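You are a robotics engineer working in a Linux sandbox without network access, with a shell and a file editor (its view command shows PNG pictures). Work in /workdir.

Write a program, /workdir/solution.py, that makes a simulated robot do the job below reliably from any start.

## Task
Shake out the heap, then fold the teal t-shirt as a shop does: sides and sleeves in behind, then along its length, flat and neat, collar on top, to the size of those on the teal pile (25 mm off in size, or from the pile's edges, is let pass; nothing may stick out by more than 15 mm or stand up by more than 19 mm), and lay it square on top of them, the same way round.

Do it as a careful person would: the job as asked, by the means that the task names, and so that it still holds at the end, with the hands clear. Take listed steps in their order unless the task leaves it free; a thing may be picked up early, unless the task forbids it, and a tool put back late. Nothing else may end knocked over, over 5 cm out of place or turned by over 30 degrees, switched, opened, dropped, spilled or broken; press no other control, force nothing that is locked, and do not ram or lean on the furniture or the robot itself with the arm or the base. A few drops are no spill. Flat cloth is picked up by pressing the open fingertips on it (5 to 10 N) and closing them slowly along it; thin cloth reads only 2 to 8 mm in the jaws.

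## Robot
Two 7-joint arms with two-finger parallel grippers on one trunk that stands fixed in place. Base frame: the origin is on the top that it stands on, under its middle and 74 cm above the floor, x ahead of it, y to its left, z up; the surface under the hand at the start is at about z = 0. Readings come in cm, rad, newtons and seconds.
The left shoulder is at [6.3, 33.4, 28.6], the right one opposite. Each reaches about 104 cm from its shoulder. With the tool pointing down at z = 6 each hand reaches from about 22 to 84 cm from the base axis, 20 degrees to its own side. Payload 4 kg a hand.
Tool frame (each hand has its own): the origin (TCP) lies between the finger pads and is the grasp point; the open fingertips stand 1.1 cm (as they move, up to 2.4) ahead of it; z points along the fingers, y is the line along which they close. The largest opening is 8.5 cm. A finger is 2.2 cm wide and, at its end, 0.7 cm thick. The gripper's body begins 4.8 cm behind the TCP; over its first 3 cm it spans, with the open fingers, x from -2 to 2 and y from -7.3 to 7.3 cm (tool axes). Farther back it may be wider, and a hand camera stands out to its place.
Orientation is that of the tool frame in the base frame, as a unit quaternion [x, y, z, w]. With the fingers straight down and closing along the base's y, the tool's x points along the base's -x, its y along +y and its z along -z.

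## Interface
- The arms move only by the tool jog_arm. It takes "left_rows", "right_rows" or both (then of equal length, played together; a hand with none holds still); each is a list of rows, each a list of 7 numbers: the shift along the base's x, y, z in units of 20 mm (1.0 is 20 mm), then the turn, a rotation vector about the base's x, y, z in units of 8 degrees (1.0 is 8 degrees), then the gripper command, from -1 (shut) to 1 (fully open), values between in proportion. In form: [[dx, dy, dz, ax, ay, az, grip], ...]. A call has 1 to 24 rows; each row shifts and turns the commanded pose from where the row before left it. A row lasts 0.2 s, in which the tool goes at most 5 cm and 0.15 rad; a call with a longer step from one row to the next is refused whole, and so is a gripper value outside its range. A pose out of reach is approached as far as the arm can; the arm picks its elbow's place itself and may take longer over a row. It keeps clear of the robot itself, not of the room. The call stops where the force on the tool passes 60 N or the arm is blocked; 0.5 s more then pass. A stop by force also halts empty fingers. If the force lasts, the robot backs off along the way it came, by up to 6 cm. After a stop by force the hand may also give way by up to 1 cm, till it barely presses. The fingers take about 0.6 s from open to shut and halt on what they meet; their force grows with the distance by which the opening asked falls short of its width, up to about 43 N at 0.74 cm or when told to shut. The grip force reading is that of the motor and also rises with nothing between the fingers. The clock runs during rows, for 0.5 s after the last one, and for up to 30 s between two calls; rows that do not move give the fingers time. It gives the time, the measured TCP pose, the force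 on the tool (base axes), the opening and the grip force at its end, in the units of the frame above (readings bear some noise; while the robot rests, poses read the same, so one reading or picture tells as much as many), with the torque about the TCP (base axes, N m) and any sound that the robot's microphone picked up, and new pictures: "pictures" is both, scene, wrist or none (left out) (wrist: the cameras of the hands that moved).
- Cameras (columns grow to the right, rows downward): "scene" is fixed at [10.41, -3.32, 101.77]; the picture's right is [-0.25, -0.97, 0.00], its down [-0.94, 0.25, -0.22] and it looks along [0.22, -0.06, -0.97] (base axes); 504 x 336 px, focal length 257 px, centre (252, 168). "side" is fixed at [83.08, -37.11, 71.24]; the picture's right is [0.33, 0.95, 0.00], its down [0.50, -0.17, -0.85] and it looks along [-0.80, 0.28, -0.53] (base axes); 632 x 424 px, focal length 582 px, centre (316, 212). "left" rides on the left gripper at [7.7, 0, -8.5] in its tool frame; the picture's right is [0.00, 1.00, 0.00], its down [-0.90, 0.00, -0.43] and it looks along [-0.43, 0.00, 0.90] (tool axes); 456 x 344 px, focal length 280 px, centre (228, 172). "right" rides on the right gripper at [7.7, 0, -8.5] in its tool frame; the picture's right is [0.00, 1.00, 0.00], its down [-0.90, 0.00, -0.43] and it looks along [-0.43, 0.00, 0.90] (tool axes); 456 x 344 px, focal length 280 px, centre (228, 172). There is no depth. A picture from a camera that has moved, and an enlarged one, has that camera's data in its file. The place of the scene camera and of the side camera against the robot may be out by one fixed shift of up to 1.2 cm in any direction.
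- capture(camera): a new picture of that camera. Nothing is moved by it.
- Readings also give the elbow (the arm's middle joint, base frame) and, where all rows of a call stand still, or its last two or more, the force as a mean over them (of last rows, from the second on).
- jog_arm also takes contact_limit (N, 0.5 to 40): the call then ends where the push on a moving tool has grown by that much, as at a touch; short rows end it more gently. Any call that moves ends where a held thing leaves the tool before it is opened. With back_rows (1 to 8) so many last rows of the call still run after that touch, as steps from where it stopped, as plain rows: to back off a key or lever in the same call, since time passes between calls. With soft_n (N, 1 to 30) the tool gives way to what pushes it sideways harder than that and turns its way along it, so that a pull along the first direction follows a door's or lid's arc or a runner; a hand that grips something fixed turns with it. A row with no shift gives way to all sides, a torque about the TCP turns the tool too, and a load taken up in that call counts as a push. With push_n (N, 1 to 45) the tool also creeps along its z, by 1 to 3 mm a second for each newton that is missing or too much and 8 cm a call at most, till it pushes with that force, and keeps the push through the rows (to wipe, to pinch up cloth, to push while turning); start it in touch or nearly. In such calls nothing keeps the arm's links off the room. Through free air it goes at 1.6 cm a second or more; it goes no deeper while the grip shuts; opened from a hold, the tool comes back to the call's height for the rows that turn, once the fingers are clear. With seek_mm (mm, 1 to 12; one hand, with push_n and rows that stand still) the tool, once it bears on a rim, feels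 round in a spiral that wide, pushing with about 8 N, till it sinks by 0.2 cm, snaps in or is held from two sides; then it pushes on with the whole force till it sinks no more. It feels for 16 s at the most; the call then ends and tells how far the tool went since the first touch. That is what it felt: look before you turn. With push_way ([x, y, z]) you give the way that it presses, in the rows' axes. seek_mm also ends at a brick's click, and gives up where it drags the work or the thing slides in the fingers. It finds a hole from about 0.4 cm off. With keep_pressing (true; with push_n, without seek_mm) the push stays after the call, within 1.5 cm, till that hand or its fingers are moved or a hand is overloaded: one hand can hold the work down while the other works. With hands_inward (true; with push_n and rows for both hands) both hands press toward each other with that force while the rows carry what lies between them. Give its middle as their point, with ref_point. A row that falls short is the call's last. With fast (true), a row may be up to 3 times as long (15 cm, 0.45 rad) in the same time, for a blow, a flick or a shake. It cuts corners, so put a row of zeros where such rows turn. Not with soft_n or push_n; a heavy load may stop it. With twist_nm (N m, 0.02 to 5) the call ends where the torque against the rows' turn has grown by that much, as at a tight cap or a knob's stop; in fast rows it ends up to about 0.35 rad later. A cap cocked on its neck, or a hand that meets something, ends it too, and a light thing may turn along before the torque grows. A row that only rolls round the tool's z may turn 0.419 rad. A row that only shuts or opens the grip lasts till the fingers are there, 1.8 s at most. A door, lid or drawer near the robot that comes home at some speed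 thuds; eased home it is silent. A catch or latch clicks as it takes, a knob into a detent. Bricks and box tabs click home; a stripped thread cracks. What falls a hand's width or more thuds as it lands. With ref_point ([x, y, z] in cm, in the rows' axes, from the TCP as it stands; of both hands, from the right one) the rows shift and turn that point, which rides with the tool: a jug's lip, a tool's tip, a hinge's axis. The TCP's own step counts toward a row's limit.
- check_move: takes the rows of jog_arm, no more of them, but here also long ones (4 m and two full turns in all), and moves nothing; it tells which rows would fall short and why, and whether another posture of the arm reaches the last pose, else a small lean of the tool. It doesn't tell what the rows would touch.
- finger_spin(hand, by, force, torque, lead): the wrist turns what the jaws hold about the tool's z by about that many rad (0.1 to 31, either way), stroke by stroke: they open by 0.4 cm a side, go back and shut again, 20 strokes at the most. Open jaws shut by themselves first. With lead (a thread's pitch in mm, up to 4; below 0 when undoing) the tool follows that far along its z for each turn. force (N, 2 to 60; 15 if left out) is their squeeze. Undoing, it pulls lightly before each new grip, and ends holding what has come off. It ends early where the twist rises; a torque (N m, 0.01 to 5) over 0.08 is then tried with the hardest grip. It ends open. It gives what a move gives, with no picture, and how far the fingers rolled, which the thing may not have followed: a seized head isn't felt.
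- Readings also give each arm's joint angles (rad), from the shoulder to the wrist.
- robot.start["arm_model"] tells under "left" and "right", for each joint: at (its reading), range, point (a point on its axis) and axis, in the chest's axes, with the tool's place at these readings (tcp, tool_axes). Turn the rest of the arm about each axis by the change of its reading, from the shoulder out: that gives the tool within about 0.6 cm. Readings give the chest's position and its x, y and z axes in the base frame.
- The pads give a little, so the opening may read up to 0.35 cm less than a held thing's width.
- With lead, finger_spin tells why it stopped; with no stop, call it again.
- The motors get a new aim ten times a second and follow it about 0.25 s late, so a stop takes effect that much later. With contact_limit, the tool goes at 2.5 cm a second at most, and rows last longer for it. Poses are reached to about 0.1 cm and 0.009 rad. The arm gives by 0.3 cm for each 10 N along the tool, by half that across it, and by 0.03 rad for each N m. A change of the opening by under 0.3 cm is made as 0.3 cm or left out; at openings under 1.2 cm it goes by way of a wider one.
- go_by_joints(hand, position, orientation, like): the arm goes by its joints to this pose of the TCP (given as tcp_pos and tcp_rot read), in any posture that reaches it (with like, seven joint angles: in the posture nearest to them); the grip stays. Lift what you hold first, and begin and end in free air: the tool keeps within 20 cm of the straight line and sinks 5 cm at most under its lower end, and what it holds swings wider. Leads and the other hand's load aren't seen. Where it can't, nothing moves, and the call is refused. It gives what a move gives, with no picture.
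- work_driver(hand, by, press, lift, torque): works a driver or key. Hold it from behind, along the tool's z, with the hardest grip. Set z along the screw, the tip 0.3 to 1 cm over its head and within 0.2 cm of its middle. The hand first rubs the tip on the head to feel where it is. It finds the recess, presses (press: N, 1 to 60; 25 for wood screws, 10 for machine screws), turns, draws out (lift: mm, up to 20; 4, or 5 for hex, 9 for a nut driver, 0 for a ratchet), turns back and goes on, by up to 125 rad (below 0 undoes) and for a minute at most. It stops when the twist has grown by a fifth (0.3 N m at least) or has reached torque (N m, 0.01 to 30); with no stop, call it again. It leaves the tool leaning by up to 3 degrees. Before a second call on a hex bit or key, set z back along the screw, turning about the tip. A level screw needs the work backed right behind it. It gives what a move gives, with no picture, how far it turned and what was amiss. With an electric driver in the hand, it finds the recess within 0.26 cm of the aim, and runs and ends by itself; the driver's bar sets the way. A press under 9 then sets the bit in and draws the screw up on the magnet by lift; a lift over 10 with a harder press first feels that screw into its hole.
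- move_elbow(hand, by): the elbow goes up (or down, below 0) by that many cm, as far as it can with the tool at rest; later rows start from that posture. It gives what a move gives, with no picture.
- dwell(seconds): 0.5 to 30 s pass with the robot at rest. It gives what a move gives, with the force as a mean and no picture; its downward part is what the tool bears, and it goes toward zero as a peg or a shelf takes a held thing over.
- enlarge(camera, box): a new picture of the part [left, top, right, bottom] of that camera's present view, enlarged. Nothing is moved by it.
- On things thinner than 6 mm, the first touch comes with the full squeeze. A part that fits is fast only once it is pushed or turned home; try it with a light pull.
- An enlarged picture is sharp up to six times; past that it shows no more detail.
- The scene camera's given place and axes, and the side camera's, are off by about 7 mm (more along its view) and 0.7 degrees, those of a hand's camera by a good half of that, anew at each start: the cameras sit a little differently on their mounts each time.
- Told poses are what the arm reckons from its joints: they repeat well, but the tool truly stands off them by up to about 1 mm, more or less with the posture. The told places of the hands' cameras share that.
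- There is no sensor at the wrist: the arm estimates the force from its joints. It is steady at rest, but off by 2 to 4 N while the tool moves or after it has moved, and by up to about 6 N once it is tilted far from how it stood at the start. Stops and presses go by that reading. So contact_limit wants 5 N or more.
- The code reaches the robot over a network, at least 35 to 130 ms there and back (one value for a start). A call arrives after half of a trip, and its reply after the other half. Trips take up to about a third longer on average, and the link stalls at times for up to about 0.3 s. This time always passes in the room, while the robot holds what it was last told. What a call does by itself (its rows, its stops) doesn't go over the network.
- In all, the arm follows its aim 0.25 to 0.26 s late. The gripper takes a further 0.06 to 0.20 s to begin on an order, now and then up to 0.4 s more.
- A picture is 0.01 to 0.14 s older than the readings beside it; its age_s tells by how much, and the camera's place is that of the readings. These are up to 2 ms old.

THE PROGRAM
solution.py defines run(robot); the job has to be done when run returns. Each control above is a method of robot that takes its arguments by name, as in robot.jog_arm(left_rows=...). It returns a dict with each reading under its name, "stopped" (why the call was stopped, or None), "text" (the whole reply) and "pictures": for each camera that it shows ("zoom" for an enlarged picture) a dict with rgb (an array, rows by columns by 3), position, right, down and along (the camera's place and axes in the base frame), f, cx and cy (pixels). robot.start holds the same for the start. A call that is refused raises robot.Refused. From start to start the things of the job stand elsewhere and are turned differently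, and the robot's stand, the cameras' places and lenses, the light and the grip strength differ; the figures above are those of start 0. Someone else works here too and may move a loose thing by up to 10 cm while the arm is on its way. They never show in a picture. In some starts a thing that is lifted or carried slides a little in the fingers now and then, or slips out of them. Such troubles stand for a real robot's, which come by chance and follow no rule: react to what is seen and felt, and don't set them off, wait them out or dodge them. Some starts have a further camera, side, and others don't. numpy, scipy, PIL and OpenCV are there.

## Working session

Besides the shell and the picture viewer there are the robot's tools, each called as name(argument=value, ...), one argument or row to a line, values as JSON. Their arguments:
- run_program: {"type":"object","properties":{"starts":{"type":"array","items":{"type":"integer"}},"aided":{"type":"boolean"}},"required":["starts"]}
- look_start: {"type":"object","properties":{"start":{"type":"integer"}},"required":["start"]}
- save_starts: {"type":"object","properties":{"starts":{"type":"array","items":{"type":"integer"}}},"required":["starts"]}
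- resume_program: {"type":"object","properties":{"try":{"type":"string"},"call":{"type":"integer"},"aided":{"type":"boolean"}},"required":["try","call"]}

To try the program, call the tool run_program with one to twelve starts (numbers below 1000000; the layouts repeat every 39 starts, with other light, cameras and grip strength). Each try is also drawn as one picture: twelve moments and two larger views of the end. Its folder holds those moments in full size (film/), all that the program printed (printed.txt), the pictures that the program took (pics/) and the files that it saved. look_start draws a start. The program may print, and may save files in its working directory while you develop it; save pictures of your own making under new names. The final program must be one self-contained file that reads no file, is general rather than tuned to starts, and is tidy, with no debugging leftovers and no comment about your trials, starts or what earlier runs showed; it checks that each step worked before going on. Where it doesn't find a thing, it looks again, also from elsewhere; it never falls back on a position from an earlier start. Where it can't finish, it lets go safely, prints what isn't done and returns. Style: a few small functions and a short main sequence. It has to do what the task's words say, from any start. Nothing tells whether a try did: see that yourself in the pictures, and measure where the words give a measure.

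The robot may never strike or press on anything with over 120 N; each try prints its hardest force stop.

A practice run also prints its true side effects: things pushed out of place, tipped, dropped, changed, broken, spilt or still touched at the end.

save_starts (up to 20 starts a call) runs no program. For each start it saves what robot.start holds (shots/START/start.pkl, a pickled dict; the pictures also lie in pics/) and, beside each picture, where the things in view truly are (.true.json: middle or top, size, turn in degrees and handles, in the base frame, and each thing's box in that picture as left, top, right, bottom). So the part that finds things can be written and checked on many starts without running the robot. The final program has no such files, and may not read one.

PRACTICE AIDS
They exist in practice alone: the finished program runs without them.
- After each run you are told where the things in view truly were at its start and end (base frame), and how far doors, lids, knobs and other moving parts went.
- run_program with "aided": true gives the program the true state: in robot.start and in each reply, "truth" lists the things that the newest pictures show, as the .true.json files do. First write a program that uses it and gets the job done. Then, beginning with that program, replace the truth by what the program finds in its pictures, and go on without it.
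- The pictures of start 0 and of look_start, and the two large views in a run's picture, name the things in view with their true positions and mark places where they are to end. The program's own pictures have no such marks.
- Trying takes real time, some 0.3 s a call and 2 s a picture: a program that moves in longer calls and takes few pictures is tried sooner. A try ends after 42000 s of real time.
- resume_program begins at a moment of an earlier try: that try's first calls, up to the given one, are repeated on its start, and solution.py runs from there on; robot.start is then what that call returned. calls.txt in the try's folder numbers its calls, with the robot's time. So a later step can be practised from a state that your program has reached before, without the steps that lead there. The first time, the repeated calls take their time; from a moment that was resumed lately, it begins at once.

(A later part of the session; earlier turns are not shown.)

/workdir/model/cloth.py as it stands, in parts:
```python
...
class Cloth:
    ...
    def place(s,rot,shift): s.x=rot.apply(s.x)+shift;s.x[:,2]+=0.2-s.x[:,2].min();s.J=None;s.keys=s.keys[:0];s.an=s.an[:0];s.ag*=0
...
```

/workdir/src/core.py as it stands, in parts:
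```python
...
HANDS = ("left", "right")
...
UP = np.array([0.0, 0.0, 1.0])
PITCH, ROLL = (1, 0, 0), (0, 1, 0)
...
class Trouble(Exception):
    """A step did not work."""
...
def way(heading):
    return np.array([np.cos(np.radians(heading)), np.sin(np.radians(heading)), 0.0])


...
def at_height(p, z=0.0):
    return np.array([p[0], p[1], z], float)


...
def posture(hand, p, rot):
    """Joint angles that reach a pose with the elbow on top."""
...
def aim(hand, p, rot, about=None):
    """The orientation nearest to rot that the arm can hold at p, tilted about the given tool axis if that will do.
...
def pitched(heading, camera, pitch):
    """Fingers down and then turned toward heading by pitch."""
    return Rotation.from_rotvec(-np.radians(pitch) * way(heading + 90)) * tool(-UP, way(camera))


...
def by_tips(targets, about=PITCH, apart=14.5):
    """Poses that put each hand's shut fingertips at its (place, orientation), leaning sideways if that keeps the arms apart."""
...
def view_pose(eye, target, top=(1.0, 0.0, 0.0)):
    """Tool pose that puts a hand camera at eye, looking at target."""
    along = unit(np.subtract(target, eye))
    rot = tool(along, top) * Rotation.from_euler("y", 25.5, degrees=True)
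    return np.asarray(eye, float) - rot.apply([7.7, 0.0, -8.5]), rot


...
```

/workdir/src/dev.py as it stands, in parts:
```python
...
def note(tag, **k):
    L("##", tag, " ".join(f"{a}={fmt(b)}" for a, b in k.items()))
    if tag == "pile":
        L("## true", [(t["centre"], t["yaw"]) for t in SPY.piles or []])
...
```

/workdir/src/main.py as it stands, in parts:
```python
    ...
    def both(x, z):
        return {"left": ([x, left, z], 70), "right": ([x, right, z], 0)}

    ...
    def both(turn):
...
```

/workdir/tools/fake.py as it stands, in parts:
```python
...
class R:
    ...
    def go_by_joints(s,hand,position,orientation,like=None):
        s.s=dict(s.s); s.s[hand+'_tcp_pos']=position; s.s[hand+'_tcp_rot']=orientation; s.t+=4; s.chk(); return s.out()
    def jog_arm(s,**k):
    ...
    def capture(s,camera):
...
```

```bash
cd /workdir; for r in 017 018; do for s in 0 19 21 12 2 7 25 8 6 13 23 30; do echo -n "$r $s: "; grep -E "^## (caught|half|strip)" runs/${r}_start$s/log.txt | cut -c3-200 | tr '\n' ' '; echo; done; done; ls runs | tail -30 | tr '\n' ' '; ls runs/018_start30; df -h /workdir | tail -1
```

```text
017 0:  caught length=70.86  half near=[-12.6, -16.4] grips=[[14.1, 27.9], [66.4, 18.8]]  strip widths=[25.9, 26.6, 26.8, 21.2, 29.0, 29.2] mids=[0.4, 0.4, 0.1, 3.8, -0.1, -0.4] 
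017 19:  caught length=75.71  half near=[-14.1, -17.0] grips=[[17.1, 32.4], [66.6, 18.6]]  strip widths=[26.1, 26.2, 26.8, 13.3, 27.4, 27.1] mids=[-0.6, -0.7, -0.7, 5.8, -1.6, -1.8] 
017 21:  caught length=75.49  half near=[-14.5, -18.4] grips=[[14.6, 28.9], [66.0, 18.4]]  strip widths=[27.8, 28.3, 28.0, 16.6, 29.6, 29.3] mids=[-0.5, -0.5, -0.8, 5.0, -2.0, -2.2] 
017 12:  caught length=74.71  half near=[-13.7, -16.7] grips=[[17.1, 30.4], [65.7, 18.7]]  strip widths=[25.3, 25.9, 26.2, 19.3, 27.4, 27.1] mids=[-0.7, -0.7, -0.8, 2.7, -1.5, -1.7] 
017 2:  caught length=75.66  half near=[-14.2, -17.0] grips=[[18.3, 32.9], [65.8, 18.9]]  strip widths=[26.8, 27.4, 27.7, 15.4, 28.9, 28.9] mids=[-0.5, -0.5, -0.8, 5.1, -1.5, -1.9] 
017 7:  caught length=75.51  half near=[-13.5, -16.5] grips=[[17.8, 32.6], [65.1, 17.4]]  strip widths=[26.8, 26.8, 27.7, 28.3, 29.3, 29.8] mids=[0.3, 0.1, -0.0, -1.1, -0.9, -1.2] 
017 25:  caught length=75.65  half near=[-14.5, -18.6] grips=[[18.3, 32.7], [67.1, 18.3]]  strip widths=[28.1, 28.6, 28.9, 15.7, 29.2, 29.5] mids=[-0.1, -0.5, -0.8, 4.9, -2.2, -2.5] 
017 8:  caught length=62.97  half near=[-14.6, -19.0] grips=[[18.8, 33.4], [66.3, 18.6]]  strip widths=[25.7, 26.6, 20.5, 27.0, 26.7, 26.3] mids=[-1.3, -1.4, 1.4, -2.7, -3.0, -3.6] 
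017 6:  caught length=76.2  half near=[-14.4, -16.8] grips=[[18.2, 33.0], [66.0, 19.5]]  strip widths=[28.0, 27.7, 27.7, 17.2, 29.2, 29.5] mids=[-0.4, -0.8, -0.9, 4.2, -1.5, -1.7] 
017 13:  caught length=75.5  half near=[-14.2, -17.0] grips=[[18.4, 33.1], [66.6, 19.2]]  strip widths=[26.7, 27.2, 27.4, 21.0, 27.7, 27.7] mids=[-0.5, -0.2, -0.3, 2.8, -1.1, -1.3] 
017 23:  caught length=76.25  half near=[-14.2, -18.7] grips=[[18.8, 33.1], [67.0, 17.6]]  strip widths=[26.9, 26.6, 26.9, 27.5, 27.2, 27.2] mids=[0.1, -0.3, -0.4, -1.5, -2.2, -2.8] 
017 30:  caught length=75.22  half near=[-14.8, -17.3] grips=[[18.4, 32.5], [66.1, 19.0]]  strip widths=[27.8, 27.8, 27.8, 28.3, 28.0, 27.4] mids=[-0.4, -0.6, -0.6, -1.6, -1.7, -2.0] 
018 0:  caught length=71.85  half near=[-11.8, -14.3] grips=[[14.8, 28.6], [65.7, 18.7]]  strip widths=[24.7, 24.7, 24.7, 23.2, 23.2] mids=[0.3, 0.1, -0.1, -2.0, -2.6] 
018 19:  caught length=75.4 
018 21:  caught length=75.41  half near=[-13.7, -14.7] grips=[[15.2, 29.8], [65.7, 18.7]]  strip widths=[26.8, 26.8, 26.8, 25.9, 26.2] mids=[0.1, 0.1, 0.1, -0.5, -1.3] 
018 12:  caught length=75.11  half near=[-12.7, -13.3] grips=[[18.0, 31.8], [65.7, 19.6]]  strip widths=[25.6, 25.9, 25.9, 24.9, 24.4] mids=[0.2, 0.4, 0.2, -0.4, -0.7] 
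018 2:  caught length=75.55  half near=[-13.5, -14.8] grips=[[17.6, 32.9], [65.9, 19.6]] 
018 7:  caught length=75.3  half near=[-13.3, -13.8] grips=[[18.2, 32.3], [65.0, 18.6]]  strip widths=[24.8, 25.1, 24.1, 22.7, 22.3] mids=[-0.2, 0.2, 0.6, 0.6, 0.9] 
018 25:  caught length=75.69  half near=[-14.4, -17.5] grips=[[19.2, 33.6], [66.9, 18.1]]  strip widths=[25.9, 25.9, 25.9, 26.3, 25.9] mids=[-0.8, -1.0, -0.8, -1.1, -1.4] 
018 8:  caught length=62.17  half near=[-13.7, -16.3] grips=[[19.0, 33.5], [66.9, 17.5]]  strip widths=[23.8, 24.1, 24.1, 23.5, 23.8] mids=[-1.1, -1.3, -1.1, -1.6, -2.1] 
018 6:  caught length=75.84  half near=[-13.8, -15.3] grips=[[17.7, 33.1], [66.0, 19.7]]  strip widths=[26.2, 26.5, 26.5, 25.0, 24.7] mids=[-0.5, -0.7, -0.7, -1.6, -2.4] 
018 13:  caught length=73.43  half near=[-13.9, -15.6] grips=[[18.9, 32.8], [66.5, 18.8]]  strip widths=[26.8, 26.8, 26.5, 26.5, 25.9] mids=[-0.2, -0.4, -0.4, -1.4, -1.9] 
018 23:  caught length=75.28  half near=[-13.0, -17.0] grips=[[19.0, 32.8], [67.3, 16.3]]  strip widths=[25.1, 23.8, 23.5, 23.8, 23.5] mids=[0.5, -0.3, -0.4, -1.0, -1.4] 
018 30:  caught length=74.89  half near=[-13.5, -13.8] grips=[[18.4, 33.1], [65.6, 19.8]]  strip widths=[25.9, 26.2, 25.6, 23.6, 23.5] mids=[-0.3, -0.2, 0.0, -0.6, -1.0] 
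016_start23 016_start25 016_start30 016_start6 016_start7 016_start8 017_start0 017_start12 017_start13 017_start19 017_start2 017_start21 017_start23 017_start25 017_start30 017_start6 017_start7 017_start8 018_start0 018_start12 018_start13 018_start19 018_start2 018_start21 018_start23 018_start25 018_start30 018_start6 018_start7 018_start8 calls.txt
film
film.png
log.txt
pics
printed.txt
solution.py
/dev/vda        252G  3.5G   78G   5% /
```

```bash
cd /workdir; for s in 19 2; do tail -9 runs/018_start$s/log.txt | cut -c1-230; tail -5 runs/018_start$s/calls.txt | cut -c1-400; cat runs/018_start$s/printed.txt | head; echo; done
```

```text
59 take_far_line/move t=171.1 real=2517 | [48.03, 13.44, 56.54] F[-2.1, 0.1, -1.1] w0.4/30.6 | [47.95, -43.6, 56.6] F[-0.8, 0.5, 0.7] w0.32/29.1 
60 draw_over_edge/move t=172.1 real=2535 | [46.03, 13.35, 58.02] F[-1.5, 0.9, -1.2] w0.4/30.2 | [46.04, -46.55, 58.01] F[0.8, -0.4, -0.1] w0.32/29.2 
61 draw_over_edge/shake t=173.9 real=2571 | [45.99, 13.32, 58.05] F[-2.0, -0.3, -1.3] w0.4/30.9 | [45.96, -46.54, 57.95] F[0.6, 0.0, 0.5] w0.32/29.4 
62 draw_over_edge/move t=177.3 real=2627 | [71.5, 13.45, 33.13] F[0.7, -1.1, -0.9] w0.4/30.8 | [71.58, -46.49, 30.9] F[-0.1, -0.1, 1.6] w0.32/29.1 
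63 draw_over_edge/move t=179.0 real=2654 | [57.25, 13.51, 25.37] F[-0.7, -0.6, -0.8] w0.4/30.8 | [57.34, -46.53, 23.11] F[1.1, 0.2, 1.0] w0.32/29.0 
## SHORT hand=left want=[15.0, 13.3, 3.5]
TROUBLE the left hand did not get to its place
64 PIC trouble_scene [[63.1, 16.1, -21.9], [57.8, 15.4, 23.6], [61.3, -39.5, 8.4], [65.0, -35.2, -32.6]] neck [62.0, -50.1, 1.3] open 0.19 top 24.6 box [[58.1, -52.7, 8.0], [64.3, -51.9, -6.3], [64.0, 16.2, -12.7], [57.3, 15.6, 24
65 PIC trouble_side [[61.3, 16.0, -21.8], [57.8, 15.4, 23.6], [61.3, -39.5, 8.3], [64.8, -35.4, -32.7]] neck [61.9, -50.1, 1.3] open 0.18 top 24.6 box [[57.6, -52.4, 7.8], [64.3, -51.9, -6.3], [63.1, 16.3, -5.9], [57.3, 15.6, 24.6
61 173.9 s jog_arm
62 177.3 s jog_arm
63 179.0 s jog_arm
64 179.1 s capture
65 179.2 s capture
trouble the left hand did not get to its place

87 fold_far_side/take/pinch/move t=226.9 real=2981 | [47.86, 13.0, 8.81] F[0.6, 0.4, 0.1] w5.05/0.0 | [60.41, -35.75, 8.92] F[2.5, -2.1, 1.2] w5.05/0.0 
88 fold_far_side/take/pinch/move t=229.1 real=2997 | [47.78, 12.7, 2.91] F[1.3, 1.0, -0.2] w5.05/0.1 | [60.43, -35.64, 2.9] F[1.2, -2.3, 1.1] w5.05/0.0 
89 fold_far_side/take/pinch t=232.3 real=3056 | [47.82, 12.56, 2.61] F[-1.2, 0.6, 7.2] w0.27/29.4 | [60.52, -35.65, 2.68] F[1.3, -1.6, 7.0] w0.24/25.3 
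## took widths=[27.0, 24.0] forces=[29.4, 25.3]
90 fold_far_side/move t=236.3 real=3133 | [32.7, 12.81, 8.6] F[0.7, -0.3, -0.2] w0.27/28.9 | [28.94, -36.16, 14.24] F[0.1, -0.9, 2.3] w0.19/25.7 
## SHORT hand=left want=[30.7, 12.6, 4.5]
TROUBLE the left hand did not get to its place
91 PIC trouble_scene [[23.8, 14.9, 0.7], [34.4, 14.8, 6.4], [30.0, -38.0, 11.7], [34.9, -38.2, 1.0]] neck [27.9, -51.0, 0.2] open 0.5 top 13.3 box [[16.6, -51.0, 0.6], [41.9, -47.9, 0.9], [37.6, 16.0, 1.4], [14.6, 15.6, 0.4]]
92 PIC trouble_side [[23.8, 14.9, 0.7], [34.4, 14.8, 6.4], [30.0, -38.0, 11.7], [34.9, -38.2, 1.0]] neck [27.9, -51.0, 0.2] open 0.5 top 13.3 box [[16.6, -51.0, 0.6], [41.9, -47.9, 0.9], [37.6, 16.0, 1.4], [14.6, 15.6, 0.4]]
88 229.1 s jog_arm
89 232.3 s jog_arm
90 236.3 s jog_arm
91 236.3 s capture
92 236.4 s capture
trouble the left hand did not get to its place
```

```bash
cd /workdir; grep -h "^## pile" runs/01[678]_start*/log.txt | sed -E 's/.*length=(\S+) width=(\S+) top=(\S+) far=(\S+).*/\1 \2 \3/' | python -c "
import sys,numpy as np
a=np.loadtxt(sys.stdin); print(a.mean(0),a.std(0),a.min(0),a.max(0))"
cat > src/arms.py <<'EOF'


# ---------------------------------------------------------------- moving

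def grip_for(opening):
    return opening / 4.25 - 1


def tip_ahead(opening):
    """How far the fingertips stand ahead of the TCP."""
    return 1.1 + 1.3 * np.sqrt(1 - (opening / 8.5) ** 2)


def change(start, end):
    """The shift and the turn from one (place, orientation) to another, in the units of a row."""
    return np.r_[(end[0] - start[0]) / 2, (end[1] * start[1].inv()).as_rotvec(degrees=True) / 8]


def part_way(start, end, share):
    turn = Rotation.from_rotvec(share * (end[1] * start[1].inv()).as_rotvec())
    return start[0] + share * (end[0] - start[0]), turn * start[1], end[2]


class Arms:
    """The two arms. A leg of a move maps hands to (place, orientation or camera heading, grip); what is left out stays."""

    def __init__(self, robot):
        self.robot, self.state, self.laden = robot, robot.start, set()
        self.grip = {hand: 1.0 for hand in HANDS}
        self.wish = {hand: self.rot(hand) for hand in HANDS}

    def pos(self, hand):
        return np.array(self.state[hand + "_tcp_pos"], float)

    def rot(self, hand):
        return Rotation.from_quat(self.state[hand + "_tcp_rot"])

    def tips(self, hand):
        return self.pos(hand) + self.rot(hand).apply([0, 0, tip_ahead(0)])

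    def width(self, hand):
        return self.state[hand + "_width"]

    def go(self, hand, p, rot):
        self.wish[hand], rot = rot, aim(hand, p, rot)
        self.state = self.robot.go_by_joints(hand=hand, position=[float(c) for c in p], orientation=rot.as_quat().tolist(),
                                             like=posture(hand, p, rot).tolist())

    def jog(self, rows, may_stop=False, **options):
        self.state = self.robot.jog_arm(**{hand + "_rows": np.array(r, float).tolist() for hand, r in rows.items()}, **options)
        self.grip.update({hand: r[-1][6] for hand, r in rows.items()})
        shut = {hand for hand in self.laden if self.grip[hand] == -1}
        self.laden = {hand for hand in shut if self.width(hand) > EMPTY}
        require(self.laden == shut, "the cloth slipped from the fingers")
        require(may_stop or not self.state["stopped"], self.state["stopped"])

    def path(self, hands, legs, step):
        """The hands' poses and grips from where they are through the legs, a row apart."""
        path = [{hand: (self.pos(hand), self.rot(hand), self.grip[hand]) for hand in hands}]
        for leg in legs:
            start, end = path[-1], {}
            for hand in hands:
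                given = leg.get(hand, ())
                p, self.wish[hand], grip = given + (start[hand][0], self.wish[hand], start[hand][2])[len(given):]
                end[hand] = (np.asarray(p, float), aim(hand, p, self.wish[hand]), grip)
            sizes = [np.linalg.norm(change(start[hand], end[hand]).reshape(2, 3), axis=1) * [2 / step, 1] for hand in hands]
            count = max(1, int(np.ceil(np.max(sizes))))
            path += [{hand: part_way(start[hand], end[hand], k / count) for hand in hands} for k in range(1, count + 1)]
        return path

    def move(self, *legs, step=4.5, misses=0):
        """Go through the legs; where a call ends early, go on from there."""
        hands = [hand for hand in HANDS if any(hand in leg for leg in legs)]
        path = self.path(hands, legs, step)
        for first in range(0, len(path) - 1, 24):
            part = path[first:first + 25]
            self.jog({hand: [[*change(a[hand], b[hand]), b[hand][2]] for a, b in zip(part, part[1:])] for hand in hands})
            off = [max(np.linalg.norm(self.pos(hand) - poses[hand][0]) for hand in hands) for poses in part]
            if off[-1] > 1.2 + misses / 2:
                note("SHORT", off=off[-1], at=np.argmin(off), of=len(part) - 1, text=self.state["text"])
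                require(misses < 4, "a hand does not get to its place")
                return self.move(*path[first + np.argmin(off[:-1]) + 1:], step=step, misses=misses + 1)

    def set_grip(self, hands, grip):
        self.jog({hand: [[0] * 6 + [grip]] for hand in hands}, may_stop=True)

    def squeeze(self, hands):
        """Shut anew where the fingers have halted on the cloth's bulk."""
        for opening in (0.5, 1.0, 0.5):
            weak = [hand for hand in hands if self.state[hand + "_grasp_force"] < 16]
            if weak:
                self.jog({hand: [[0] * 6 + [grip] for grip in (grip_for(opening), -1)] for hand in weak}, may_stop=True)

    def feel_height(self, hand, p):
        """The height of what lies under p, by touch."""
        self.move({hand: (at_height(p, 14), 0, -1)})
        self.jog({hand: [[0, 0, -0.25, 0, 0, 0, -1]] * 24}, may_stop=True, contact_limit=6)
        height = self.tips(hand)[2]
        self.move({hand: (at_height(p, 20),)})
        return height

    def picture(self, hand):
        return self.robot.capture(camera=hand)["pictures"][hand]

    def look(self, hand, eye, target, top=(1.0, 0.0, 0.0), grip=1.0):
        self.move({hand: (*view_pose(eye, target, top), grip)})
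        return self.picture(hand)

    def search(self, hand, eyes, find):
        """Look down from one place after the other until find sees its thing in the picture."""
        for eye in eyes:
            try:
                return find(self.look(hand, eye, at_height(eye) - [2, 0, 0], grip=-1))
            except Trouble:
                if eye is eyes[-1]:
                    raise

    def pinch(self, targets, opening, level, creep):
        """Press the open fingertips on the cloth at each hand's (place, orientation) and draw them together.

        With a unit vector for creep, the finger on that side stays where it is.
        """
        above, poses = (by_tips({hand: (at_height(p, level + tip_ahead(opening) + z), rot) for hand, (p, rot) in targets.items()}, ROLL)
                        for z in (4.0, -2.0))
        self.move({hand: (*pose, grip_for(opening)) for hand, pose in above.items()})
        self.move(poses, step=2.5)
        gaps = np.r_[np.linspace(opening, 0.75, 1 + int((opening - 0.75) / 0.8)), 0]
        while len(gaps) > 1:
            rows = [[*creep * (before - gap) / 4, 0, 0, 0, grip_for(gap)] for before, gap in zip(gaps, gaps[1:])]
            self.jog(dict.fromkeys(targets, rows), may_stop=True, push_n=7, push_way=[0, 0, -1])
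            gaps = gaps[1:][gaps[1:] < max(map(self.width, targets)) + 0.4] if self.state["stopped"] else []
        self.squeeze(targets)

    def take(self, targets, least=(), inward=STILL, opening=5.0, level=0.3, creep=STILL):
        """Pinch, and again a little farther in where the jaws hold less than least gives for that hand."""
        for wanted in (dict(least), dict(least), {}):
            self.pinch(targets, opening, level, creep)
            note("took", widths=[100 * self.width(hand) for hand in HANDS], forces=[self.state[hand + "_grasp_force"] for hand in HANDS])
            self.laden |= {hand for hand in targets if self.width(hand) > wanted.get(hand, EMPTY)}
            targets = {hand: (p + inward, rot) for hand, (p, rot) in targets.items() if hand not in self.laden}
            if not targets:
                return
            opening += 1.0
            self.set_grip(targets, grip_for(opening))
            self.move({hand: (self.pos(hand) + 5 * UP,) for hand in targets})
        raise Trouble("the fingers do not get hold of the cloth")

    def scoop(self, edges, heading, opening, bite, least, level=0.3):
        """Take the cloth's edge at each hand's place and give the places of the fingertips.

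        One finger stands on the cloth, bite from the edge toward heading, and the other sweeps the edge up to it.
        """
        into, rot = way(heading), pitched(heading, heading + 90, 8)
        targets = {hand: (p + (bite - opening / 2) * into, rot) for hand, p in edges.items()}
        self.move(by_tips({hand: (p + 13 * UP, rot) for hand, (p, rot) in targets.items()}, ROLL))
        self.take(targets, dict.fromkeys(edges, least), 0.5 * into, opening, level, into)
        return {hand: at_height(self.tips(hand)) for hand in edges}

    def release(self, hands):
        self.set_grip(hands, grip_for(3.5))
        self.move(*[{hand: (self.pos(hand) + shift,) for hand in hands} for shift in (6 * UP, [6.4, 0, 16])], step=2.5)

    def lay_edge(self, both, place, sweep, opening):
        """Let go of a held edge at place and stroke it out flat along sweep; both gives the leg for a place."""
        self.set_grip(HANDS, grip_for(opening))
        self.move(both(place + sweep), both(place + sweep + 6 * UP), step=2.5)

    def shake(self, hands):
        self.jog({hand: [[0, 0, dz, 0, 0, 0, -1] for dz in (-3.5, 0, 3.5, 0)] for hand in hands}, fast=True)

    def stretch(self):
        """Draw the right hand away until the cloth between the hands is taut; gives its y with the cloth just slack."""
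        self.jog({"right": [[0, -0.5, 0, 0, 0, 0, -1]] * 9}, may_stop=True, contact_limit=5)
        return self.pos("right")[1] + 1.0
EOF
```

```text
[35.22416667 28.19722222  3.81722222] [0.26958172 0.20078473 0.0693466 ] [34.82 27.78  3.63] [35.78 28.7   3.91]
```

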